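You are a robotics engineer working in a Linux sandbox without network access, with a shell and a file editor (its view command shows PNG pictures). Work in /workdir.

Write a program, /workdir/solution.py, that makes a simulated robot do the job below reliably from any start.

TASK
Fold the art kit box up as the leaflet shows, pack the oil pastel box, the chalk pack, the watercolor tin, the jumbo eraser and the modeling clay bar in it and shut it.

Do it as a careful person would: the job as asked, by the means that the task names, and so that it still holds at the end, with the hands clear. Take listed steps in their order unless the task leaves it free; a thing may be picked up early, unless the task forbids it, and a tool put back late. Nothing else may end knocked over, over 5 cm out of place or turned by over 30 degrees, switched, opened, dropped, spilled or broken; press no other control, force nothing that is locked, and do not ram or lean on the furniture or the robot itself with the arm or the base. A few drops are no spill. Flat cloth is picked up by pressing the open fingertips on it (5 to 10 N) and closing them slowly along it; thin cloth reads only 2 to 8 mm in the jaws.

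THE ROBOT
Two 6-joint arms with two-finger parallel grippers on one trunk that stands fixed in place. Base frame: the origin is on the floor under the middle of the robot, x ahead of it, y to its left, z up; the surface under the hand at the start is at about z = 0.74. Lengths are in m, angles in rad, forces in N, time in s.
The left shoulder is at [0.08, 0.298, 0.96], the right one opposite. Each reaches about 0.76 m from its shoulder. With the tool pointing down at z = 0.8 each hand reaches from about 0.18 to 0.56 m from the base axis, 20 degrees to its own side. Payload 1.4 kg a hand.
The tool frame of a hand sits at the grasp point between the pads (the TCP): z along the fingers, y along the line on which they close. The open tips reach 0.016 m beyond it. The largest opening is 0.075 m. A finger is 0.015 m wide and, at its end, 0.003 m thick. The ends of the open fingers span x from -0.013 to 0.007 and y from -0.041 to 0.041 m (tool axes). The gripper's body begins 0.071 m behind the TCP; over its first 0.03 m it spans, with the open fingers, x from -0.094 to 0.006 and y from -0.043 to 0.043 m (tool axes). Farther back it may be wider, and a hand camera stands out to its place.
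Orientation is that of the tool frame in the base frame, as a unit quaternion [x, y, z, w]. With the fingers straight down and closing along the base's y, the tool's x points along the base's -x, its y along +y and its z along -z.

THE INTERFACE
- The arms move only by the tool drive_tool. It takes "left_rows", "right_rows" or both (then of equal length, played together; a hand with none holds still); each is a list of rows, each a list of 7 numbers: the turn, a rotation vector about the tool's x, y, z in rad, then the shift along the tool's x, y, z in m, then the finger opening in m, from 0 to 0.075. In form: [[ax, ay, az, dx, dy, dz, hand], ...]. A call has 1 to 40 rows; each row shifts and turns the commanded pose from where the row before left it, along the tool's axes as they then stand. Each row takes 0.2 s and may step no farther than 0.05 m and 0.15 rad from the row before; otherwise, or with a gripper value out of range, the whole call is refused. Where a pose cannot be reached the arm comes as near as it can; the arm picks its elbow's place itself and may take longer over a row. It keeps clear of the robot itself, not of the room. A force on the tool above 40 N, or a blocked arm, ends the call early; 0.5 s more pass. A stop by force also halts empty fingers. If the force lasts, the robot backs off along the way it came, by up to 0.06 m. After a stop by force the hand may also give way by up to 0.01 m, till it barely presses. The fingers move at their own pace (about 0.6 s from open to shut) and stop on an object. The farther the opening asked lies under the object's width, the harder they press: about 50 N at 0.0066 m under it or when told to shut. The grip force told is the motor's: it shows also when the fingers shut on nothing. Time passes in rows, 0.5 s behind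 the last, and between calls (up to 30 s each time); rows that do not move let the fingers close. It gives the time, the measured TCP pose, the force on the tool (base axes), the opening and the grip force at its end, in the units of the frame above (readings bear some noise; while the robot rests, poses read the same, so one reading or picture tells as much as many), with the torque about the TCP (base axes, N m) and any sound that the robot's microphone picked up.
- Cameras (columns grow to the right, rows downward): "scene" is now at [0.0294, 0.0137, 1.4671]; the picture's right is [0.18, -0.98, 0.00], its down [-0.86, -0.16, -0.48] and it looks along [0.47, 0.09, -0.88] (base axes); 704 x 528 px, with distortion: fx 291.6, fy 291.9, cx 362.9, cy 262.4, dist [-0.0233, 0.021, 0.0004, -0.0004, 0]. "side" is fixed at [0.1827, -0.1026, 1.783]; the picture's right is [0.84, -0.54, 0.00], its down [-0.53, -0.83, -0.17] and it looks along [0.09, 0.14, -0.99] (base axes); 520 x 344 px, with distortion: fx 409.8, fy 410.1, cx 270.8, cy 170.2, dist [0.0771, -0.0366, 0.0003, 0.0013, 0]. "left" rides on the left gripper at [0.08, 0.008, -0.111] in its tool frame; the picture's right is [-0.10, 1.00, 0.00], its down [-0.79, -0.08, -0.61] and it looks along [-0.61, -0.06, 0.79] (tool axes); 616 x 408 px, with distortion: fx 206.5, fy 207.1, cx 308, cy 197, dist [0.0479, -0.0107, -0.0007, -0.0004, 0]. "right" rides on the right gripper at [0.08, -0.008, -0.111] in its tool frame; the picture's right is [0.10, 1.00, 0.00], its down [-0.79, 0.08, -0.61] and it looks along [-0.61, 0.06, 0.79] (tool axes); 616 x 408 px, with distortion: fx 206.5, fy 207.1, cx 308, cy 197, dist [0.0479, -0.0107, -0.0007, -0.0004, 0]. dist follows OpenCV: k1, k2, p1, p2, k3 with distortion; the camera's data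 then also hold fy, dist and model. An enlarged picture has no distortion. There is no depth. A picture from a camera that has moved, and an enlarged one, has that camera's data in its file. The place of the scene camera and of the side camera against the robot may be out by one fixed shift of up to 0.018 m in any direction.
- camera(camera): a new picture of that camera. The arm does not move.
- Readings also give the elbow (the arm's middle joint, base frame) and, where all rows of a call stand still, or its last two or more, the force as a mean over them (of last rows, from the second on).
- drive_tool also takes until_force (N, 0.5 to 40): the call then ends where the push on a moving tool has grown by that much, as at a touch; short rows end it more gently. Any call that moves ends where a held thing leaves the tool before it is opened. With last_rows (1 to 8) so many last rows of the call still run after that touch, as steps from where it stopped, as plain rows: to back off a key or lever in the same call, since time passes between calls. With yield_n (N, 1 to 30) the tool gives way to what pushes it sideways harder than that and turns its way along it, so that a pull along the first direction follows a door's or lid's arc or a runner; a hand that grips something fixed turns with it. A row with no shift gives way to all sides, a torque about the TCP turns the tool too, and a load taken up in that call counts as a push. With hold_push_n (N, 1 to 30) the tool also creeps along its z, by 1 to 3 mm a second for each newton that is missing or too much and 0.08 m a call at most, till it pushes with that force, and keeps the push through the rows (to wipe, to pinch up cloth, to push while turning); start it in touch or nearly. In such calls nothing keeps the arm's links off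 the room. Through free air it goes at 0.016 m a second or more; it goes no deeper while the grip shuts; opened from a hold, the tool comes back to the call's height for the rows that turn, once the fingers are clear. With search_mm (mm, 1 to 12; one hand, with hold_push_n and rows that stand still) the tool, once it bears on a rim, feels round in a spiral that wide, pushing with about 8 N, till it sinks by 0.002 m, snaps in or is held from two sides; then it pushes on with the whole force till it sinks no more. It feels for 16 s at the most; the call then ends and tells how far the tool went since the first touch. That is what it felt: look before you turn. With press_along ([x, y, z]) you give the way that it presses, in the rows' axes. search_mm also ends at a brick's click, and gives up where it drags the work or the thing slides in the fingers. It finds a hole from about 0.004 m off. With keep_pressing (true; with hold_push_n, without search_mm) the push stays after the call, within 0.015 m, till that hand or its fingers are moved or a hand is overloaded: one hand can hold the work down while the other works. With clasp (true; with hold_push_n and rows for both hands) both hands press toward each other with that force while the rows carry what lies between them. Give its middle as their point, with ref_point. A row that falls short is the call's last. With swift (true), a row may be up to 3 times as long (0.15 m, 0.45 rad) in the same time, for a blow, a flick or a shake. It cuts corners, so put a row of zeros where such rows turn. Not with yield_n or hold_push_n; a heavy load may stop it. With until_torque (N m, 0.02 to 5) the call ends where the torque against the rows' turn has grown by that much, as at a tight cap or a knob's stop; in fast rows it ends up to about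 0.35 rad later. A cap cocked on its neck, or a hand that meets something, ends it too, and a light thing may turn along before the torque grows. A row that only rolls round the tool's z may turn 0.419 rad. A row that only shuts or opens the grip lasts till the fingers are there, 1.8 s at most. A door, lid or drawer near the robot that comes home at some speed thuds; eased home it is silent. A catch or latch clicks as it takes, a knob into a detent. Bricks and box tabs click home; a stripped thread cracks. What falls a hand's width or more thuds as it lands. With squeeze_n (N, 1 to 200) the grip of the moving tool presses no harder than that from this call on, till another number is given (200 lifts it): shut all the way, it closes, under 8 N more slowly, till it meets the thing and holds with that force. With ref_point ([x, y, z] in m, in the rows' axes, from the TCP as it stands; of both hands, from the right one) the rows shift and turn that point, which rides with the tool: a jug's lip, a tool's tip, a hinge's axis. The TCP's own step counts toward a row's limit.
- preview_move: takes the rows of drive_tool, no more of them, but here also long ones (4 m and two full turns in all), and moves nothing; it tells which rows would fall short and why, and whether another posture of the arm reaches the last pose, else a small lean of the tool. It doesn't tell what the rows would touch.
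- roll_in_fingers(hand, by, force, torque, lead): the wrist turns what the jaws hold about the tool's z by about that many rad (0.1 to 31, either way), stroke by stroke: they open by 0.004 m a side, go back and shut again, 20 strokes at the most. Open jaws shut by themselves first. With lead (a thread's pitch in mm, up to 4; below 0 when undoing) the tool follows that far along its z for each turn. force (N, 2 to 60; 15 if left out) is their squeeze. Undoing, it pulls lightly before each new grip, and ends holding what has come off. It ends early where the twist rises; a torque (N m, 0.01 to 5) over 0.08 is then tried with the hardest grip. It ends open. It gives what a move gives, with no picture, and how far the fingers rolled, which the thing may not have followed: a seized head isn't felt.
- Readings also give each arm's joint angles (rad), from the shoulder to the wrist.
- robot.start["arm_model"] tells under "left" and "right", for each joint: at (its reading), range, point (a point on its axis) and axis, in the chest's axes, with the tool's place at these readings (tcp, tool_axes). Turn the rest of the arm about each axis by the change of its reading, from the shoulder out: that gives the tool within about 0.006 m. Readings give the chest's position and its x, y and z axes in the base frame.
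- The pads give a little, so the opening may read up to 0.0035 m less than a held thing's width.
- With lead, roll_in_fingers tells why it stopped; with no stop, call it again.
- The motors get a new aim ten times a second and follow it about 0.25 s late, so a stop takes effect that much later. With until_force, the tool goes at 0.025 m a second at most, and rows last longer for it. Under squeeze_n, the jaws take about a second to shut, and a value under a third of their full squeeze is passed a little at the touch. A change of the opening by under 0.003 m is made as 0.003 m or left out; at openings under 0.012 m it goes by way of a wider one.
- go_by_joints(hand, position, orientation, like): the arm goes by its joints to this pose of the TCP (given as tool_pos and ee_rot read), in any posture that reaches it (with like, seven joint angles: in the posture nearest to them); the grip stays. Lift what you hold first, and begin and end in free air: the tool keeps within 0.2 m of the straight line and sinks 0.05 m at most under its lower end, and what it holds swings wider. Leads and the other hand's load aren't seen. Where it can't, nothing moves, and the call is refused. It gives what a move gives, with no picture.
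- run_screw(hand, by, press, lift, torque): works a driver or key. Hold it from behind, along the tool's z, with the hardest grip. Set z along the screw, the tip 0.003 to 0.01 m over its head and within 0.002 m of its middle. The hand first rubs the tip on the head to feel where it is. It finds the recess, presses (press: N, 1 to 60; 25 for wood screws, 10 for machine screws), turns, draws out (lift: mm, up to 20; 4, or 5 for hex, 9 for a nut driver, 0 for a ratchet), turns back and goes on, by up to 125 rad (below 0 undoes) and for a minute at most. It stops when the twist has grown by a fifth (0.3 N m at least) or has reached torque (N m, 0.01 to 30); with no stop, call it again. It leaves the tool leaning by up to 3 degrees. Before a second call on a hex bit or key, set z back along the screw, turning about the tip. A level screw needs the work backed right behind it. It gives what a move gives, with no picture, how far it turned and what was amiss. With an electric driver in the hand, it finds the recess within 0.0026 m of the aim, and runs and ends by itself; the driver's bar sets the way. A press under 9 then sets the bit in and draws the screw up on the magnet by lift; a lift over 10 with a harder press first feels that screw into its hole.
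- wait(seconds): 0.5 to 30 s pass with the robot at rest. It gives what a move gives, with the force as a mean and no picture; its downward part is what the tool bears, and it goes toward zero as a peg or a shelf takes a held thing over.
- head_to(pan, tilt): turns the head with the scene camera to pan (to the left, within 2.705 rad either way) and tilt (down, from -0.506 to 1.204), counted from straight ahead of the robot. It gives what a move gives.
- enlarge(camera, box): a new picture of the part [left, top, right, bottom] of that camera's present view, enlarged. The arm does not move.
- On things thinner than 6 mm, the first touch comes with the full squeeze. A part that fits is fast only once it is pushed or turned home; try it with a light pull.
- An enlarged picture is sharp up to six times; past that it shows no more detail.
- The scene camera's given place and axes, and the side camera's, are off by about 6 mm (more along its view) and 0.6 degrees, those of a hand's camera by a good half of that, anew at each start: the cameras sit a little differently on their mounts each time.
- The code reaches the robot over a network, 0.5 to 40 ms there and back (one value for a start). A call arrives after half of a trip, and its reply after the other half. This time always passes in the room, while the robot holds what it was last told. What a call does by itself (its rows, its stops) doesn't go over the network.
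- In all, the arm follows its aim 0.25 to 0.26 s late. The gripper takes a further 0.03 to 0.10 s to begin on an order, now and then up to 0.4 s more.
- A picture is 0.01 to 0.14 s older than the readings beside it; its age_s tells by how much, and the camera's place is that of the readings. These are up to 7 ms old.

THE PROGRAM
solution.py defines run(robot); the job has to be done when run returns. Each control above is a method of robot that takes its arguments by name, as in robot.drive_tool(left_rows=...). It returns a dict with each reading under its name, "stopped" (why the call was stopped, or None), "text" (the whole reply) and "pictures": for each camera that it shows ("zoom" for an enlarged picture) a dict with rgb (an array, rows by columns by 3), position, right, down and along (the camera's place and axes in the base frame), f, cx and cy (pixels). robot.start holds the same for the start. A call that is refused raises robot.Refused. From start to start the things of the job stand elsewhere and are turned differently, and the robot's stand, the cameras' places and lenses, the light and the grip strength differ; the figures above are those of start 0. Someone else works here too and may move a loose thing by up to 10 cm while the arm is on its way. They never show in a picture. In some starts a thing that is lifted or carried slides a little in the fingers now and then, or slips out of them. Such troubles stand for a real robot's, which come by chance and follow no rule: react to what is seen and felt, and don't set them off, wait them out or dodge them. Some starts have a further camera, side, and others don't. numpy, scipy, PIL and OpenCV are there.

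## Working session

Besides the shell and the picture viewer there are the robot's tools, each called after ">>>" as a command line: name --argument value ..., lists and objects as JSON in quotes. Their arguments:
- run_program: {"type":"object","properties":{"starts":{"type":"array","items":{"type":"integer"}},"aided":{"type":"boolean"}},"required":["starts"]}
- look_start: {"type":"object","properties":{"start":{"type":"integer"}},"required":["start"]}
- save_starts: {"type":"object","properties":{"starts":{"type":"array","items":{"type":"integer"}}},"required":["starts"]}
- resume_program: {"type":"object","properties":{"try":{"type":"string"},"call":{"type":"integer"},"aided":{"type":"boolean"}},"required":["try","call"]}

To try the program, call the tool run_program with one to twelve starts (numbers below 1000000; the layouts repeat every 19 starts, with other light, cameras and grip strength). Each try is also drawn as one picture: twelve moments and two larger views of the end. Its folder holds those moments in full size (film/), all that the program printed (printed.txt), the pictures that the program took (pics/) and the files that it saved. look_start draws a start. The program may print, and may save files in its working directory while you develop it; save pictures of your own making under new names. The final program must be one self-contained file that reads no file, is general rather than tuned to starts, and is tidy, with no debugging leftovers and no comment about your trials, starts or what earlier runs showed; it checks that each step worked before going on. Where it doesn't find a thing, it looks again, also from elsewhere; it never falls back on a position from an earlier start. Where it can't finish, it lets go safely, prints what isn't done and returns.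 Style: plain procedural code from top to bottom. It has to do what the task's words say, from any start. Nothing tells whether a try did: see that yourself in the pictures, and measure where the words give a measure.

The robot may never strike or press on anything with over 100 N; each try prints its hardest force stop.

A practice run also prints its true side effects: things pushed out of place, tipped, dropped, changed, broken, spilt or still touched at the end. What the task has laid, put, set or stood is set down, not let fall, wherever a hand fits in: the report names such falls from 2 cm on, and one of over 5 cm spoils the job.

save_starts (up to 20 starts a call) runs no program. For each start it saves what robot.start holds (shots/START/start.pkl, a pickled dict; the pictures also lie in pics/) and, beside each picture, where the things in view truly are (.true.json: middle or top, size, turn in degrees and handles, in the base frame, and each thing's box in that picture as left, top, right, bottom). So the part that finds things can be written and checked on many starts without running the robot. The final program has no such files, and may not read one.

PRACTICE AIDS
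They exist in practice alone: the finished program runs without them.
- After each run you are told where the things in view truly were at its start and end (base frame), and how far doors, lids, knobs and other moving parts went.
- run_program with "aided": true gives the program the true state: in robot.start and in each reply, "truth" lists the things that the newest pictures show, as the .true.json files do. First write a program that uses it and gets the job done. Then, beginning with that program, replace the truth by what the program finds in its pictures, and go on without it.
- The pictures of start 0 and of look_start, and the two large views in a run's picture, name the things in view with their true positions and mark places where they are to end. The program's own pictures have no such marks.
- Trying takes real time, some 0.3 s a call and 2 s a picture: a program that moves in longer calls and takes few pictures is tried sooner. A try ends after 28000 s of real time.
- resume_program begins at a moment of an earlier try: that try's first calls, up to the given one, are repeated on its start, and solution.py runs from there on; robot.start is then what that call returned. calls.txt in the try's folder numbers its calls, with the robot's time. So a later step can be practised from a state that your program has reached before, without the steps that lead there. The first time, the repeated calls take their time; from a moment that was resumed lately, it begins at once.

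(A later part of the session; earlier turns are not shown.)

```bash
cd /workdir; cat src/g_main.py src/z_dev.py src/x8.py; cat /tmp/t13.py /tmp/t14.py /tmp/t15.py dev/itemset.py
```

```text
# ---------------------------------------------------------------- the job

FOLDING_PLACE, PACKING_PLACE = (0.405, -0.1, -8), (0.42, -0.08, -26)      # where the arms reach best: x, y, degrees


def fold(least, planner, place, action=make_stroke):
    """Work on these creases till each is seen to keep its least angle."""
    for _ in range(6 + 3 * len(least)):
        names = [name for name in least if S['angles'][name] < least[name]]
        if not names:
            return
        before, moved, expected, goal = S['angles'], ['back'] * int(S['angles']['back'] > 5), {}, None
        try:
            plan, goal = best_plan(planner, names, place)
            print('==', S['reading']['time'], names[0], 'move' if goal is not None else plan['after'])
            if goal is None:
                moved = list(plan['after'])
                action(**plan)
                expected = plan['after']
            else:
                move_box(goal)
        except Trouble as trouble:
            print('trouble:', trouble)
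            let_go()
        look(moved, expected)
        if any(S['angles'][name] > before[name] + 3 for name in moved):
            S['failures'] = 0
        elif goal is None:
            S['failures'] += 1
    if any(S['angles'][name] < least[name] for name in least):
        raise Trouble('could not fold: ' + ', '.join(least))


def pack_supplies():
    """Pack what is not yet in the box, the things within reach first, till all are seen inside."""
    for _ in range(12):
        for name in find_supplies(set(SUPPLIES) - S['packed'], True) | find_supplies(S['packed'], False):
            S['packed'] = S['packed'] | {name} if lies_in_box(name) else S['packed'] - {name}
        loose = [name for name in SUPPLIES if name not in S['packed']]
        print('==', S['reading']['time'], 'loose', loose)
        if not loose:
            return
        before, out_of_reach = len(S['packed']), []
        try:
            for name in filter(S['supplies'].__contains__, loose):
                try:
                    pack(name)
                except NoPosture:
                    out_of_reach.append(name)
            if out_of_reach:
                draw_in(min(out_of_reach, key=lambda name: abs(S['supplies'][name][0, 3] - 0.4)))
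        except Trouble as trouble:
            print('trouble:', trouble)
            let_go()
        S['failures'] = 0 if len(S['packed']) > before else S['failures'] + 0.5
        look()
    raise Trouble('could not pack: ' + ', '.join(loose))


def job():
    if 'first x' not in S:
        calibrate()
        S['first x'] = S['box'][0, 3]
        find_supplies(SUPPLIES, False)
    for k, stage in enumerate((
        lambda: fold({'far': 76, 'near': 76}, plan_side, FOLDING_PLACE),
        lambda: fold({'far front': 55, 'near back': 55, 'near front': 55, 'far back': 55}, plan_ear, FOLDING_PLACE),
        lambda: fold({'inner': 80}, plan_front, FOLDING_PLACE),
        lambda: fold({'back': 13}, plan_back, FOLDING_PLACE),
        lambda: fold({'back': 34}, plan_back, PACKING_PLACE),
        lambda: fold({'far wing': 84, 'near wing': 84}, plan_wing, PACKING_PLACE),
        lambda: fold({'flap': 50}, plan_flap, PACKING_PLACE),
        pack_supplies,
        lambda: fold({'lid': 80}, plan_shut, PACKING_PLACE, shut))):
        if k >= S.get('stage', 0):
            S['stage'] = k
            stage()

# ================================================================ DEV ONLY
import pickle, time, copy, base64, zlib
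RESUME = None
np.set_printoptions(precision=3, suppress=True, linewidth=200)
LOG = []; _out = []
def print(*a):
    _out.append(' '.join(str(x) for x in a)); open('out.txt', 'w').write('\n'.join(_out) + '\n')
NAMES = {'left side': 'far', 'right side': 'near', 'left front ear': 'far front', 'right front ear': 'near front', 'left back ear': 'far back',
         'right back ear': 'near back', 'front wall': 'front', 'wall top': 'top', 'inner wall': 'inner', 'back wall': 'back', 'lid': 'lid',
         'left lid wing': 'far wing', 'right lid wing': 'near wing', 'lid flap': 'flap'}
TRUTH = {}; TRUE = {n: 0 for n in NAMES.values()}
def note(name, r, kw):
    for t in r.get('truth') or []:
        n = t['name'].replace('art kit box ', ''); TRUTH[n] = t
        if n in NAMES and not S.get('mock'): TRUE[NAMES[n]] = t['now']
    LOG.append(dict(name=name, kw=kw, told={h: T.copy() for h, T in S.get('told', {}).items()}, r={k: v for k, v in r.items() if k != 'pictures'}))
    odd = [l for l in r.get('text', '').split('\n') if any(w in l for w in ('sound', 'click', 'thud', 'heard', 'out of reach', 'left the tool'))]
    if odd and name != 'start': print('   !', len(LOG) - 1, [l[:150] for l in odd])
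_call = call
def snapshot(): return copy.deepcopy({k: v for k, v in S.items() if k not in ('robot', 'reading', 'scene', 'side', 'spy')})
def call(name, **kw):
    LOG[-1]['S'] = snapshot(); LOG[-1]['TRUE'] = dict(TRUE)
    r = _call(name, **kw); note(name, r, kw); return r
VIEWS = []
_take_view = take_view
def take_view(camera, points):
    v = _take_view(camera, points); r = LOG[-1]['r']
    VIEWS.append(dict({k: x for k, x in v.items() if k not in ('light', 'rgb')}, png=cv2.imencode('.png', v['rgb'])[1], log=len(LOG) - 1))
    return v
def true_box():
    if 'mockbox' in S: return S['mockbox']
    t = TRUTH['art kit box']; a = [np.radians(t['yaw'] - 180)]
    T = {t['name'].replace('art kit box ', ''): t for t in LOG[-1]['r'].get('truth') or []}
    if 'right side' in T: a.append(np.arctan2(-T['right side']['axis'][0], T['right side']['axis'][1]))
    if 'front wall' in T: a.append(np.arctan2(T['front wall']['axis'][1], T['front wall']['axis'][0]))
    return pose(turn(2, np.angle(np.exp(1j * np.array(a)).sum())), [*t['centre'][:2], 0.74])
def true_look(cam='side'):
    call('camera', camera=cam); S['box'] = true_box(); S['angles'] = dict(TRUE)
def felt(h):
    q = joints_for(h, read_pose(h)); tau = STIFFNESS * (joints_for(h, S['told'][h]) - q - LAG * S['slip'][h])
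    pts, ax, T = chain(h, q); J = np.cross(ax, carry(T, S['aim'][h]['at']) - pts); W = 1 / (STIFFNESS * LAG)
    return S['box'][:3, :3].T @ np.linalg.lstsq(J * W[:, None], tau * W, rcond=None)[0]
def ints(a): return '[' + ' '.join(f'{x:.0f}' for x in a) + ']'
def st(tag, hands=HANDS):
    r = S['reading']; s = f"{len(LOG)-1} {tag}"
    for h in hands:
        d = S['aim'][h]; c = in_box(carry(d['T'], d['at']))
        if np.abs(c[:2]).max() < 380 and c[2] < 180 or len(hands) == 1:
            s += f" |{h[0]} {ints(fingertip(h))} e{ints(fingertip(h) - c)} F{ints(felt(h))} w{r[h + '_gripper_width'] * 1000:.0f}"
    T = {t['name'].replace('art kit box ', ''): t for t in LOG[-1]['r'].get('truth') or []}; b = T.get('art kit box')
    if b and hands: s += f" |box {ints(in_box(b['centre']))} {b['yaw'] - 180:.0f} {b['tilt']}"
    seen = S.setdefault('seen', {}); ch = {n: a for n, a in TRUE.items() if abs(a - seen.get(n, 0)) > 0.9}; seen.update(ch)
    print(s, ' '.join(f"{n.replace(' ', '_')}={a:.0f}" for n, a in ch.items()))
def bp():
    P = true_box(); return f"box {P[0,3]:.3f} {P[1,3]:.3f} {np.degrees(np.arctan2(P[1,0], P[0,0])):.0f} " + ' '.join(f"{n.replace(' ', '_')}={a:.0f}" for n, a in TRUE.items() if abs(a) > 0.9)
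def resync(h):
    start_from_reading(h); C = S['told'][h]
    call('go_by_joints', hand=h, position=C[:3, 3].tolist(), orientation=Rotation.from_matrix(C[:3, :3]).as_quat().tolist(), like=np.insert(joints_for(h, C), 2, 0).tolist())
def dev_begin(robot):
    note('start', robot.start, {})
    if RESUME:
        state, true = pickle.loads(zlib.decompress(base64.b64decode(RESUME))); S.update(dict(failures=0, skew=dict.fromkeys(HANDS, np.eye(4)), dice=np.random.default_rng(0)) | state, robot=robot); TRUE.update(true); call('wait', seconds=0.5) if 0 else None
        S['reading'] = robot.start if 'left_tool_pos' in robot.start else robot.wait(seconds=0.5)
    else: begin(robot)
def project(p, P):
    d = np.asarray(P, float) - p['position']; z = d @ p['along']; x = d @ p['right'] / z; y = d @ p['down'] / z
    return np.stack([p['cx'] + p['f'] * x, p['cy'] + p.get('fy', p['f']) * y], -1)
def zoom(cam, P=(0, 0, 20), half=0.2):
    p = S.get(cam) if cam == 'side' or cam == 'scene' else None
    p = S[cam] = p or call('camera', camera=cam)['pictures'][cam]; P = in_room(P); u, v = project(p, P)
    w = half * p['f'] / ((P - p['position']) @ p['along']); H, W = p['rgb'].shape[:2]; h = w * H / W
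    u = np.clip(u, w, W - w); v = np.clip(v, h, H - h)
    return call('enlarge', camera=cam, box=[int(u - w), int(v - h), int(u + w), int(v + h)])
def run(robot):
    dev_begin(robot)
    try: main()
    except Trouble as e: print('TROUBLE', len(LOG) - 1, e)
    except Exception:
        import traceback; print('CRASH', traceback.format_exc()[-900:])
    save(); print('end t', S['reading']['time'])
    if TRUTH: print(bp(), where())
def where():
    return {n.split()[-2]: ints(np.array(t['centre'][:2]) * 1000) for n, t in TRUTH.items() if n in SUPPLIES or n in ('art kit box', 'supplies mat')}
def item_error(name):
    if name not in TRUTH: return ''
    t = TRUTH[name]; T = S['supplies'][name]; g = S['box'][:2, 3] - true_box()[:2, 3]
    return f"err {ints(1000 * (T[:2, 3] - t['centre'][:2] - g))} {(np.degrees(np.arctan2(T[1, 0], T[0, 0])) - t['yaw'] + 90) % 180 - 90:.0f}"
_look = look
def look(names=(), expected={}):
    t0 = time.time(); old = dict(S['angles']); oldbox = S['box']; n = len(VIEWS)
    try: _look(names, expected)
    except Trouble:
        if not TRUTH: raise
        print('LOOK FAILED')
    LOOKS.append(dict(views=(n, len(VIEWS)), old=old, names=names, expected=expected, oldbox=oldbox, box=S['box'], angles=dict(S['angles']), true=dict(TRUE), truebox=true_box() if TRUTH else None, gauge=S.get('gauge')))
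    B = S['box']; s = f"look {len(LOOKS) - 1} @{len(LOG) - 1} m{S['match']:.2f} {B[0,3]:.3f} {B[1,3]:.3f} {np.degrees(np.arctan2(B[1,0], B[0,0])):.0f} "
    s += ' '.join(f"{n.replace(' ', '_')}={a:.0f}" + (f"({TRUE[n]:.0f})" if TRUTH else '') for n, a in S['angles'].items() if n != 'floor' and (abs(a - old[n]) > 5 or n in expected or TRUTH and abs(a - TRUE[n]) > 5))
    if TRUTH:
        d = np.linalg.inv(S['gauge'] @ true_box()) @ B; s += f" | err {ints(d[:2, 3] * 1000)} {np.degrees(d[1, 0]):.1f}"
        if CRUTCH:
            bad = {n: a for n, a in TRUE.items() if abs(a - S['angles'][n]) > CRUTCH}; S['angles'].update(bad)
            if bad or np.abs(d[:2, 3]).max() > 0.008: s += ' CRUTCH'; S['box'] = S['gauge'] @ true_box()
    print(s)
LOOKS = []; CRUTCH = 0
_calibrate = calibrate
def calibrate():
    _calibrate(); x = S['dev']; print('calibrated t', S['reading']['time'], 'scene', x[3:9].round(1), 'leaflet', S['leaflet'][:2, 3], round(S['leaflet width'], 2), round(np.degrees(S['leaflet'][1, 0])))
    if TRUTH:
        S['gauge'] = S['box'] @ np.linalg.inv(true_box()); print(where(), 'gauge', ints(1000 * (S['box'] - true_box())[:2, 3]))
_find = find_supplies
def find_supplies(names, elsewhere):
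    found = _find(names, elsewhere); print('found', len(LOG) - 1, {n.split()[-2]: ints(1000 * T[:2, 3]) + item_error(n) for n, T in found.items()}, 'missing', set(names) - set(found)); return found
def save():
    LOG[-1]['S'] = snapshot(); LOG[-1]['TRUE'] = dict(TRUE)
    for n, x in (('log', LOG), ('views', VIEWS), ('looks', LOOKS)): pickle.dump(x, open(n + '.pkl', 'wb'))
CRUTCH = 0
def main():
    job()
    call('wait', seconds=30); look(('back',))
exec(open('/workdir/dev/itemset.py').read())
A=shots()
for d in ('093_start4','093_start6','093_start15','093_start18'): A+=from_run('/workdir/runs/'+d,46,26)
A+=from_run('/workdir/runs/091_start9',94,14)
pickle.dump(A,open('/tmp/items.pkl','wb'))
print({(v['tag'].split(':')[0],v['camera'][0]):v['white'].round(2).tolist() for v in A if v['white'] is not None})
R={n:[] for n in SUPPLIES}
for v in A:
    hsv=cv2.cvtColor(v['rgb'].astype(np.float32),cv2.COLOR_RGB2HSV)
    for n,T in v['true'].items():
        sp=pixels(v,top_points(n,T),v['eye'])
        if not in_picture(v,sp).all(): continue
        p=hsv[sp[:,1].astype(int),sp[:,0].astype(int)]; mid=np.mean(SUPPLIES[n]['hue']); dh=(p[:,0]-mid+180)%360-180
        ok=(np.abs(dh)<40)&(p[:,1]>0.12)&(p[:,2]>30)
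        if ok.mean()>0.45: R[n].append([mid+np.median(dh[ok]),100*np.median(p[ok,1]),np.median(p[ok,2])])
for n,r in R.items(): print(n,len(r),[ints(x) for x in np.percentile(r,[0,5,50,95,100],axis=0).T])
exec(open('/workdir/dev/itemset.py').read())
A=pickle.load(open('/tmp/items.pkl','rb'))[int(sys.argv[1])::2]; R=[]; t0=time.time(); n_=0
for v in A:
    if len(v['true'])<3: continue
    near=v['camera']!='scene'
    for n,T in v['true'].items():
        sp=pixels(v,top_points(n,T),v['eye']); ray=carry(np.linalg.inv(v['eye']),T[:3,3]); 
        vis=in_picture(v,sp).all() and ray[2]>0.05 and (v['eye'][2,3]-0.76)/np.linalg.norm(ray)>0.55
        if near and not vis: continue
        if v['tag'][0]=='s': v['scale']=v['f']/np.linalg.norm(ray)/1000
        around,reach=(T[:3,3]+[0.02,-0.02,0],0.13) if near else (np.array([0.42,0.2,0.74]) if T[1,3]>0 else T[:3,3]+0.02,0.32)
        P=spot_supply(v,n,around,reach); n_+=1
        e=(np.linalg.inv(T)@P) if P is not None else None
        R.append((v['tag'],n,vis,S['fit'],None if e is None else np.r_[e[:2,3]*1000,(np.degrees(np.arctan2(e[1,0],e[0,0]))+90)%180-90]))
pickle.dump(R,open(f'/tmp/R{sys.argv[1]}.pkl','wb')); print('s per call',(time.time()-t0)/n_)
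import pickle,numpy as np
R=pickle.load(open('/tmp/R0.pkl','rb'))+pickle.load(open('/tmp/R1.pkl','rb'))
for kind in ('s','0'):
  for cam in ('s','lr'):
    for n in sorted({r[1] for r in R}):
        r=[x for x in R if x[1]==n and x[0][0]==kind and x[0][-1] in cam]
        good=[x for x in r if x[4] is not None and np.hypot(*x[4][:2])<(45 if kind=='s' else 25)]; false=[x for x in r if x[4] is not None and not any(x is g for g in good)]; miss=[x for x in r if x[4] is None and x[2]]
        if good: print(kind,cam,n[:6],len(good),'fit',np.percentile([g[3] for g in good],[0,10,50]).round(2),'err90',np.percentile(np.abs([g[4] for g in good]),90,axis=0).round(0),'FALSE',[(x[0][-8:],round(float(x[3]),2)) for x in false][:4],len(false),'miss',[(x[0][-8:],round(float(x[3]),2)) for x in miss][:4],len(miss))
"""views with the true poses of the supplies in them"""
exec(open('/workdir/dev/ld.py').read())
import json
def shots():
    out=[]
    for d in sorted(glob.glob('/workdir/shots/*'),key=lambda d:int(d.split('/')[-1])):
        st=pickle.load(open(d+'/start.pkl','rb')); D={}
        for f in glob.glob(d+'/pics/*.true.json'):
            T=json.load(open(f)); T=T if isinstance(T,list) else T.get('things',T)
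            D|={t['name']:t for t in T}
        for cam in ('scene','left'):
            p=st['pictures'][cam]; K=np.array([[p['f'],0,p['cx']],[0,p['fy'],p['cy']],[0,0,1]]); K2=K.copy(); K2[1,1]=p['f']; K2[:2]*=2
            m=cv2.initUndistortRectifyMap(K,np.array(p['dist'],float),None,K2,tuple(2*np.array(p['rgb'].shape[1::-1])),cv2.CV_32FC1)
            rgb=cv2.remap(p['rgb'],*m,cv2.INTER_CUBIC)
            out.append(dict(rgb=rgb,light=np.log(rgb.mean(2,dtype=np.float32)+20),f=K2[0,0],cx=K2[0,2],cy=K2[1,2],eye=camera_pose(p),camera=cam,tag=f"s{d.split('/')[-1]}{cam[0]}",white=None,
                true={n:pose(turn(2,np.radians(t['yaw'])),t['centre']) for n,t in D.items() if n in SUPPLIES}))
    return out
def from_run(d,first=0,most=99):
    L=load_log(d); W=load_views(d); D={}; St=L[-1]['S']; out=[]; byl={v['log']:v for v in W}
    for i,e in enumerate(L):
        D|={t['name']:t for t in e['r'].get('truth') or []}
        if i in byl and i>=first:
            v=byl[i]; out.append(dict(v,tag=f"{d.split('/')[-1]}:{i}{v['camera'][0]}",white=None,true={n:St['gauge']@pose(turn(2,np.radians(t['yaw'])),t['centre']) for n,t in D.items() if n in SUPPLIES}))
    return out[:most]
def top_points(n,T):
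    l,w,h=np.array(SUPPLIES[n]['size'])/1000; return carry(T,grid(np.linspace(-.4,.4,15)*l,np.linspace(-.35,.35,7)*w,[h/2]))
```

```bash
cd /workdir; cat src/b_box.py src/c_move.py
```

```text
# ---------------------------------------------------------------- the box
# Box frame: origin under the middle of the floor, u along the front wall and away from the robot,
# v toward the front wall, z up. Lengths in this frame are in mm.

CARD = 3.0
SIDE_U, FRONT_V, EAR_V, WALL = 111.2, 91.6, 88.2, 53.1


def mirrored(half):
    return half + [(-u, v) for u, v in half[::-1]]


def blank():
    """Panels of the flat blank: name -> (parent, point on the crease, way out from it, outline)."""
    panels = {
        'floor': (None, (0, 0), U, mirrored([(111.2, -91.6), (111.2, 91.6)])),
        'front': ('floor', (0, 91.6), V, mirrored([(112, 91.6), (112, 144.7)])),
        'top': ('front', (0, 144.7), V, mirrored([(108.5, 144.7), (108.5, 151.1)])),
        'inner': ('top', (0, 151.1), V, mirrored([(108.3, 151.1), (105.5, 201.3), (78, 201.3), (76.5, 204.3),
                                                  (45.5, 204.3), (44, 201.3)])),
        'back': ('floor', (0, -91.6), -V, mirrored([(111, -144.8), (111, -91.6)])),
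        'lid': ('back', (0, -144.8), -V, mirrored([(107, -317.5), (107, -144.8)])),
        'flap': ('lid', (0, -317.5), -V, mirrored([(90.3, -361.7), (102, -317.5)]))}
    for side, s in (('far', 1), ('near', -1)):
        wall = [(111.2, -88.2), (163.8, -88.2), (163.8, 88.2), (111.2, 88.2)]
        wing = [(107, -310), (151.5, -293), (151.5, -200), (139, -177), (127, -161), (117, -154), (107, -151)]
        ear = [(114.5, 88.2), (162.3, 88.2), (162.3, 127), (152, 147.5), (114.5, 147.5)]
        panels[side] = ('floor', (s * 111.2, 0), s * U, [(s * u, v) for u, v in wall])
        panels[side + ' wing'] = ('lid', (s * 107, 0), s * U, [(s * u, v) for u, v in wing])
        for end, e in (('front', 1), ('back', -1)):
            panels[f'{side} {end}'] = (side, (0, e * 88.2), e * V, [(s * u, e * v) for u, v in ear])
    return panels


PANELS = blank()


def panel_frames(angles):
    """For crease angles in degrees: where each panel has gone from the flat blank, in the box frame."""
    frames = {}
    for name, (parent, point, out, _) in PANELS.items():
        R = turn(int(out[0] != 0), np.radians(angles.get(name, 0)) * (out[1] - out[0]))
        hinge = np.array([*point, CARD / 2])
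        frames[name] = frames[parent] @ pose(R, hinge - R @ hinge) if parent else np.eye(4)
    return frames


def inside(outline, points):
    a = np.array(outline, float)
    b = np.roll(a, -1, 0)
    u, v = points[..., :1], points[..., 1:2]
    spans = (a[:, 1] > v) != (b[:, 1] > v)
    cut = a[:, 0] + (v - a[:, 1]) * (b[:, 0] - a[:, 0]) / (b[:, 1] - a[:, 1] + 1e-9)
    return (spans & (u < cut)).sum(-1) % 2 == 1


def panel_points(name, step=8):
    a = np.array(PANELS[name][3], float)
    grid = np.mgrid[a[:, 0].min() + 1:a[:, 0].max():step, a[:, 1].min() + 1:a[:, 1].max():step].reshape(2, -1).T
    rim = [np.linspace(p, q, int(np.linalg.norm(q - p) / step) + 2) for p, q in zip(a, np.roll(a, -1, 0))]
    flat = np.concatenate([grid[inside(a, grid)], *rim])
    return np.c_[flat, np.full(len(flat), CARD / 2)]


PANEL_POINTS = {name: panel_points(name) for name in PANELS}



def blank_map():
    """Which panel covers each square millimetre of the flat blank, or -1."""
    grid = np.mgrid[-400:400, -400:400].transpose(1, 2, 0) + 0.5
    return np.max([np.where(inside(panel[3], grid), k, -1) for k, panel in enumerate(PANELS.values())], 0)


BLANK_MAP = blank_map()


def panel_at(points):
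    cell = np.clip(points[..., :2] + 400, 0, 799).astype(int)
    return BLANK_MAP[cell[..., 0], cell[..., 1]]


def rim_points(step=5):
    """Points on the panels' outlines: place, outward direction, panel, and the panel beyond (-1 at a cut edge)."""
    rows = []
    for k, (_, _, _, outline) in enumerate(PANELS.values()):
        a = np.array(outline, float)
        for p, q in zip(a, np.roll(a, -1, 0)):
            count, out = int(np.linalg.norm(q - p) / step), unit([q[1] - p[1], p[0] - q[0]])
            out = -out if inside(a, (p + q) / 2 + out) else out
            rows += [(*(p + (i + 0.5) / count * (q - p)), CARD / 2, *out, 0, k) for i in range(count)]
    rows = np.array(rows)
    return rows[:, :3], rows[:, 3:6], rows[:, 6].astype(int), panel_at(rows[:, :3] + 1.2 * rows[:, 3:6])


RIM, RIM_OUT, RIM_PANEL, RIM_BEYOND = rim_points()

# ---------------------------------------------------------------- moving
# A stop on a hand's way is a dict: the tool's true pose T, the opening w, and the force f that
# the tool point `at` is to exert there. The soft joints are told so much beyond it as that takes.

class Trouble(Exception):
    """A step did not go as it should."""


class NoPosture(Trouble):
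    """The arms cannot get there."""


S = {}      # what is known: the robot, its last readings and commands, the box, the calibration


def stop(point, R, w=0, force=(0, 0, 0), finger=0, other=(0, 0, 0)):
    """The fingertip at a point (box frame); finger: +1 or -1 for the pad of one finger, 0 for the middle.
    `other` is the force that the other finger exerts."""
    at = TIP + finger * w / 2000 * V
    T = pose(R, np.asarray(point, float) / 1000 - R @ at)
    load = np.array([np.add(force, other), np.cross(-finger * w / 1000 * R[:, 1], other)])
    return dict(T=S['box'] @ T, w=w / 1000, f=(load @ S['box'][:3, :3].T).ravel(), at=at)


def stacked(path):
    return {k: np.array([p[k] for p in path]) for k in ('T', 'w', 'f', 'at')}


def joint_error(hand, q):
    """By how much the joints truly stand beyond their readings."""
    return S['offset'][hand] + S['sag'][hand] * weight_torques(hand, q)


def joints_told(hand, p):
    q = joints_for(hand, p['T'])
    return q - joint_error(hand, q) + push_torques(hand, q, p['at'], p['f']) * (1 / STIFFNESS + FLEX)


def read_pose(hand):
    r = S['reading']
    return pose(Rotation.from_quat(r[hand + '_ee_rot']).as_matrix(), r[hand + '_tool_pos'])


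def joints_under_load(hand):
    """The joints' readings, less what they give under the push of the tool."""
    q = joints_for(hand, read_pose(hand))
    return q - FLEX * STIFFNESS * (joints_for(hand, S['told'][hand]) - q - LAG * S['slip'][hand])


def true_pose(hand):
    q = joints_under_load(hand)
    return tool_at(hand, q + joint_error(hand, q))


def in_box(points):
    return carry(np.linalg.inv(S['box']), points) * 1000


def in_room(points):
    return carry(S['box'], np.asarray(points, float) / 1000)


def fingertip(hand):
    return in_box(carry(true_pose(hand), S['aim'][hand]['at']))


def start_from_reading(hand):
    S['told'][hand] = read_pose(hand)
    S['slip'][hand] = np.zeros(6)
    w = S['aim'][hand]['w'] if hand in S['aim'] else min(S['reading'][hand + '_gripper_width'], 0.075)
    S['aim'][hand] = dict(T=true_pose(hand), w=w, f=np.zeros(6), at=TIP)


def call(name, **arguments):
    reply = getattr(S['robot'], name)(**arguments)
    if 'left_tool_pos' in reply:
        S['reading'] = reply
    return reply


def distance(A, B):
    return np.linalg.norm(A[:3, 3] - B[:3, 3]), Rotation.from_matrix(A[:3, :3].T @ B[:3, :3]).magnitude()


def between(A, B, t):
    spin = Rotation.from_matrix(A[:3, :3].T @ B[:3, :3]).as_rotvec()
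    return pose(A[:3, :3] @ Rotation.from_rotvec(t * spin).as_matrix(), A[:3, 3] + t * (B[:3, 3] - A[:3, 3]))


def blend(a, b, t):
    p = {k: a[k] + (b[k] - a[k]) * t for k in ('w', 'f', 'at')}
    p['T'] = between(a['T'], b['T'], t)
    p['T'][:3, 3] += (1 - t) * carry(a['T'], a['at']) + t * carry(b['T'], b['at']) - carry(p['T'], p['at'])
    return p


def rows_for(poses, openings, start):
    steps = np.linalg.inv(np.array([start] + poses[:-1])) @ np.array(poses)
    spins = Rotation.from_matrix(steps[:, :3, :3]).as_rotvec()
    return np.c_[spins, steps[:, :3, 3], np.clip(openings, 0, 0.075)].tolist()


def play(states, holding, options):
    """Drive through these states (hand -> told pose, aim, friction) in rows of the allowed size."""
    rows, before = [], S['told']
    for state in states:
        splits = int(max(max(np.array(distance(before[h], state[h][0])) / [0.0495, 0.149]) for h in state)) + 1
        rows += [{h: (between(before[h], told, k / splits), aim, slip) for h, (told, aim, slip) in state.items()}
                 for k in range(1, splits + 1)]
        before = {h: state[h][0] for h in state}
    for first in range(0, len(rows), 40):
        part = rows[first:first + 40]
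        arguments = {h + '_rows': rows_for([row[h][0] for row in part], [row[h][1]['w'] for row in part],
                                           S['told'][h]) for h in part[0]}
        answer = S['robot'].preview_move(**arguments)['text']
        if 'fall short' in answer:
            raise Trouble('no way for the arms: ' + answer[:200])
        stopped = call('drive_tool', **arguments, **options)['stopped']
        done = re.search(r'row (\d+)', stopped or '')
        done = min(int(done[1]), len(part)) if done else len(part)
        for h in part[0]:
            S['told'][h], S['aim'][h], S['slip'][h] = part[done - 1][h]
        if stopped:
            idle = {h: (S['told'][h], S['aim'][h], S['slip'][h]) for h in HANDS}
            for h in HANDS:
                start_from_reading(h)
            if holding or 'left the tool' not in stopped:
                raise Trouble(stopped)
            return play([idle | row for row in rows[first + done:]] or [idle], holding, options)


def go(paths, step=30, rest=0, holding=False, **options):
    """Play the hands' paths (hand -> list of stops) together, so many mm a row at most."""
    aim, slip = ({h: S[k][h] for h in paths} for k in ('aim', 'slip'))
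    states = []
    for i in range(max(len(path) for path in paths.values())):
        begin, end = dict(aim), {h: path[min(i, len(path) - 1)] for h, path in paths.items()}
        parts = max(np.ceil(max(np.array([*distance(begin[h]['T'], end[h]['T']),
                                          np.linalg.norm(begin[h]['f'] - end[h]['f'])])
                                / [step / 1000, 0.125, 3])) for h in paths)
        for t in np.arange(1, max(parts, 1) + 1) / max(parts, 1):
            states.append({})
            for h in paths:
                p = blend(begin[h], end[h], t)
                moved = joints_for(h, p['T']) - joints_for(h, aim[h]['T'])
                aim[h], slip[h] = p, np.clip(slip[h] + moved / 0.002, -1, 1)
                q = joints_told(h, p) + LAG * slip[h]
                if min(margin(q), margin(joints_for(h, p['T']))) < 0.005:
                    raise Trouble(f'the {h} hand cannot reach')
                states[-1][h] = tool_at(h, q), p, slip[h]
    play(states + states[-1:] * rest, holding, options)


def move(hand, *path, **options):
    go({hand: path}, **options)


def raised(p, mm, w=None):
    """The same stop, higher and with no push."""
    return dict(p, T=pose(np.eye(3), mm / 1000 * Z) @ p['T'], f=np.zeros(6), w=p['w'] if w is None else w / 1000)


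def parked(hand):
    """Out of the scene camera's way, with the hand's camera on the box."""
    s = 1 if hand == 'left' else -1
    R = axes([0.3, -0.22 * s, -0.8], heading(180 - 30 * s))
    return dict(T=pose(R, [0.33, 0.4 * s - 0.1, TABLE + 0.28]), w=0, f=np.zeros(6), at=TIP)


def aloft(hand, p, height):
    """The stop raised to this height at least, as near to that as the joints allow."""
    p = raised(p, 1000 * max(height - carry(p['T'], TIP)[2], 0))
    q = np.clip(joints_for(hand, p['T']), LOW + [0.1, 0.1, 0.5, 0.1, 0.1, 0.05], HIGH - [0.1, 0.1, 0.1, 0.1, 0.1, 0.05])
    return dict(p, T=tool_at(hand, q))


def flight(hand, start, goal, height, count):
    """Up to a safe height, across by the joints, and down to the goal."""
    up, over = aloft(hand, start, height), aloft(hand, goal, height)
    q = np.linspace(joints_for(hand, up['T']), joints_for(hand, over['T']), count + 1)[1:]
    return [up] + [aloft(hand, dict(over, T=T), height) for T in tool_at(hand, q)] + [goal]


def least_gap(starts, paths):
    """Least room between the arms while they play these paths together."""
    count, c = max(len(path) for path in paths.values()), {}
    for h in HANDS:
        path = [starts[h]] + paths.get(h, [])
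        p = stacked(path + path[-1:] * (count + 1 - len(path)))
        q = joints_told(h, p)
        c[h] = balls(h, np.linspace(q[:-1], q[1:], 4)[1:], np.maximum(p['w'][:-1], p['w'][1:]))
    apart = np.linalg.norm(c['left'][..., None, :] - c['right'][..., None, :, :], axis=-1)
    return (apart - RADII - RADII[:, None]).min() + 0.008


def travel(goals):
    """Take hands (hand -> stop) through free air: together if there is room, else one after the other."""
    height = in_room([0, 0, max(120, 45 + max(carry(frame, PANEL_POINTS[name])[:, 2].max()
                                              for name, frame in panel_frames(S['angles']).items()))])[2]
    orders = [[goals]]
    for h in goals:
        mine, others = {h: goals[h]}, {k: goals[k] for k in goals if k != h}
        orders += [[mine, others], [{h: parked(h)}, others, mine]]
    rated = []
    for order in orders:
        now, legs, gap = dict(S['aim']), [], 1
        for leg in filter(None, order):
            turns = max(np.abs(joints_for(h, now[h]['T']) - joints_for(h, leg[h]['T'])).max() for h in leg)
            legs.append({h: flight(h, now[h], leg[h], height, int(turns / 0.1) + 1) for h in leg})
            gap = min(gap, least_gap(now, legs[-1]))
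            now.update(leg)
        rated.append((min(gap, 0.02) - 0.001 * len(legs), legs))
    for paths in max(rated, key=lambda way: way[0])[1]:
        go(paths, step=45)


def let_go():
    """Take the push off each hand that is down, open it a little and draw it back."""
    for hand in HANDS:
        loose = raised(S['aim'][hand], 0, max(1000 * S['aim'][hand]['w'], S['reading'][hand + '_gripper_width'] * 1000 + 8))
        loose['w'] = min(loose['w'], 0.075)
        if distance(loose['T'], parked(hand)['T'])[0] > 0.03:
            for away in (raised(dict(loose, T=loose['T'] @ pose(np.eye(3), -0.045 * Z)), 10), raised(loose, 30)):
                with suppress(Trouble):
                    move(hand, loose, loose, away, step=15, squeeze_n=200)
                    break


# ---------------------------------------------------------------- choosing postures

def whim(*shape):
    """Added to the costs of ways and places, so that after a failure another one is tried."""
    return S['failures'] * S['dice'].random(shape)


def leaflet_gap(points):
    """How far these points lie in front of the leaflet, which leans back from its foot, or beside it."""
    x, y, z = np.moveaxis(carry(np.linalg.inv(S['leaflet']), points), -1, 0)
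    return np.maximum(0.4 * z - x, np.abs(y) - S['leaflet width'] / 2)


def room_around(c):
    """Room between an arm's balls and the stand or the leaflet."""
    return np.minimum(trunk_gap(c), (leaflet_gap(c) - RADII).min(-1) + 0.01)


def box_cloud(*states, names=PANELS):
    """These panels where they stand off the table, in each set of crease angles, for distance queries."""
    points = [carry(frame, PANEL_POINTS[name]) for angles in states
              for name, frame in panel_frames(angles).items() if name in names]
    points = np.concatenate(points)
    return cKDTree(in_room(np.r_[points[points[:, 2] > 8], [[0, 0, 2000]]]))


def room_along(hand, path):
    """Least joint margin and gap to the stand on a path, and the arm's balls as it is and as it is told."""
    p = stacked(path)
    q = np.array([joints_for(hand, p['T']), joints_told(hand, p)])
    c = balls(hand, q, p['w'])
    return margin(q).min(), min(room_around(c[0]).min(), trunk_gap(c[1]).min()), c


def holds(hand, spots, force, cloud):
    """Ways to press the shut fingers on one of these spots (u, v, z, cost), the best first."""
    tilts = [-Z] + [swing(t, -Z, heading(a)) for t in (8, 16, 24, 32, 40) for a in range(0, 360, 30)]
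    R = np.array([axes(z, heading(a)) for z in tilts for a in range(0, 360, 20)])
    R, spot = np.tile(R, (len(spots), 1, 1)), np.repeat(np.array(spots, float), len(R), 0)
    p = dict(T=S['box'] @ pose(R, spot[:, :3] / 1000 - R @ TIP), f=np.r_[S['box'][:3, :3] @ force, 0, 0, 0], at=TIP)
    q = np.array([joints_for(hand, p['T']), joints_told(hand, p)])
    room = margin(q).min(0)
    beyond = np.linalg.norm(np.diff(tool_at(hand, q)[..., :3, 3], axis=0)[0], axis=1)
    cost = spot[:, 3] + 10 * beyond + 5 * np.maximum(0.25 - room, 0) + whim(len(room)) / 3
    good = np.flatnonzero((room > 0.1) & (beyond < 0.1))
    good = good[np.argsort(cost[good])]
    c = balls(hand, q[:, good], 0)
    over_table = (c[0, :, :, 2] - RADII)[:, BALLS[:, 3] != 14].min(1) - S['box'][2, 3]
    off_box = (cloud.query(c[0], distance_upper_bound=0.1)[0] - RADII).min(1)
    free = (np.minimum(room_around(c[0]), trunk_gap(c[1])) > 0.02) & (over_table > 0.015) & (off_box > 0.012)
    return dict(R=R[good[free]], spot=spot[good[free], :3], cost=cost[good[free]], balls=c[:, free])


def reachable(ways):
    """Those of the ways (cost, hand, stops by stage) that the arm can go, the best first, with the arm's balls."""
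    rated = []
    for cost, hand, stops in ways:
        room, gap, c = room_along(hand, [p for stage in stops.values() for p in stage])
        if room > 0.03 and gap > 0.008:
            rated.append((cost + 10 * max(0.15 - room, 0) + 100 * max(0.02 - gap, 0) + whim(), hand, stops, c))
    if not rated:
        raise NoPosture('no posture found')
    return sorted(rated, key=lambda way: way[0])


def choose(ways, spots, force, cloud):
    """Of these ways the best one, with a hold of the other hand that keeps clear."""
    best, options = (np.inf,), {}
    for cost, hand, tag, c in reachable(ways)[:40]:
        if hand not in options:
            options[hand] = holds(OTHER[hand], spots, force, cloud)
        hold = options[hand]
        for first in range(0, min(len(hold['cost']), 3000), 300):
            part = slice(first, first + 300)
            if cost + hold['cost'][first] > best[0]:
                break
            gap = np.minimum(arm_gap(hold['balls'][0, part], c[0]), arm_gap(hold['balls'][1, part], c[1]))
            total = cost + hold['cost'][part] + 100 * np.maximum(0.022 - gap, 0) + 1e3 * (gap < 0.01)
            k = total.argmin()
            if total[k] < best[0]:
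                best = (total[k], hand, tag, hold['spot'][first + k], hold['R'][first + k], gap[k])
    if best[0] > 1e3:
        raise NoPosture('no posture found')
    return best
```

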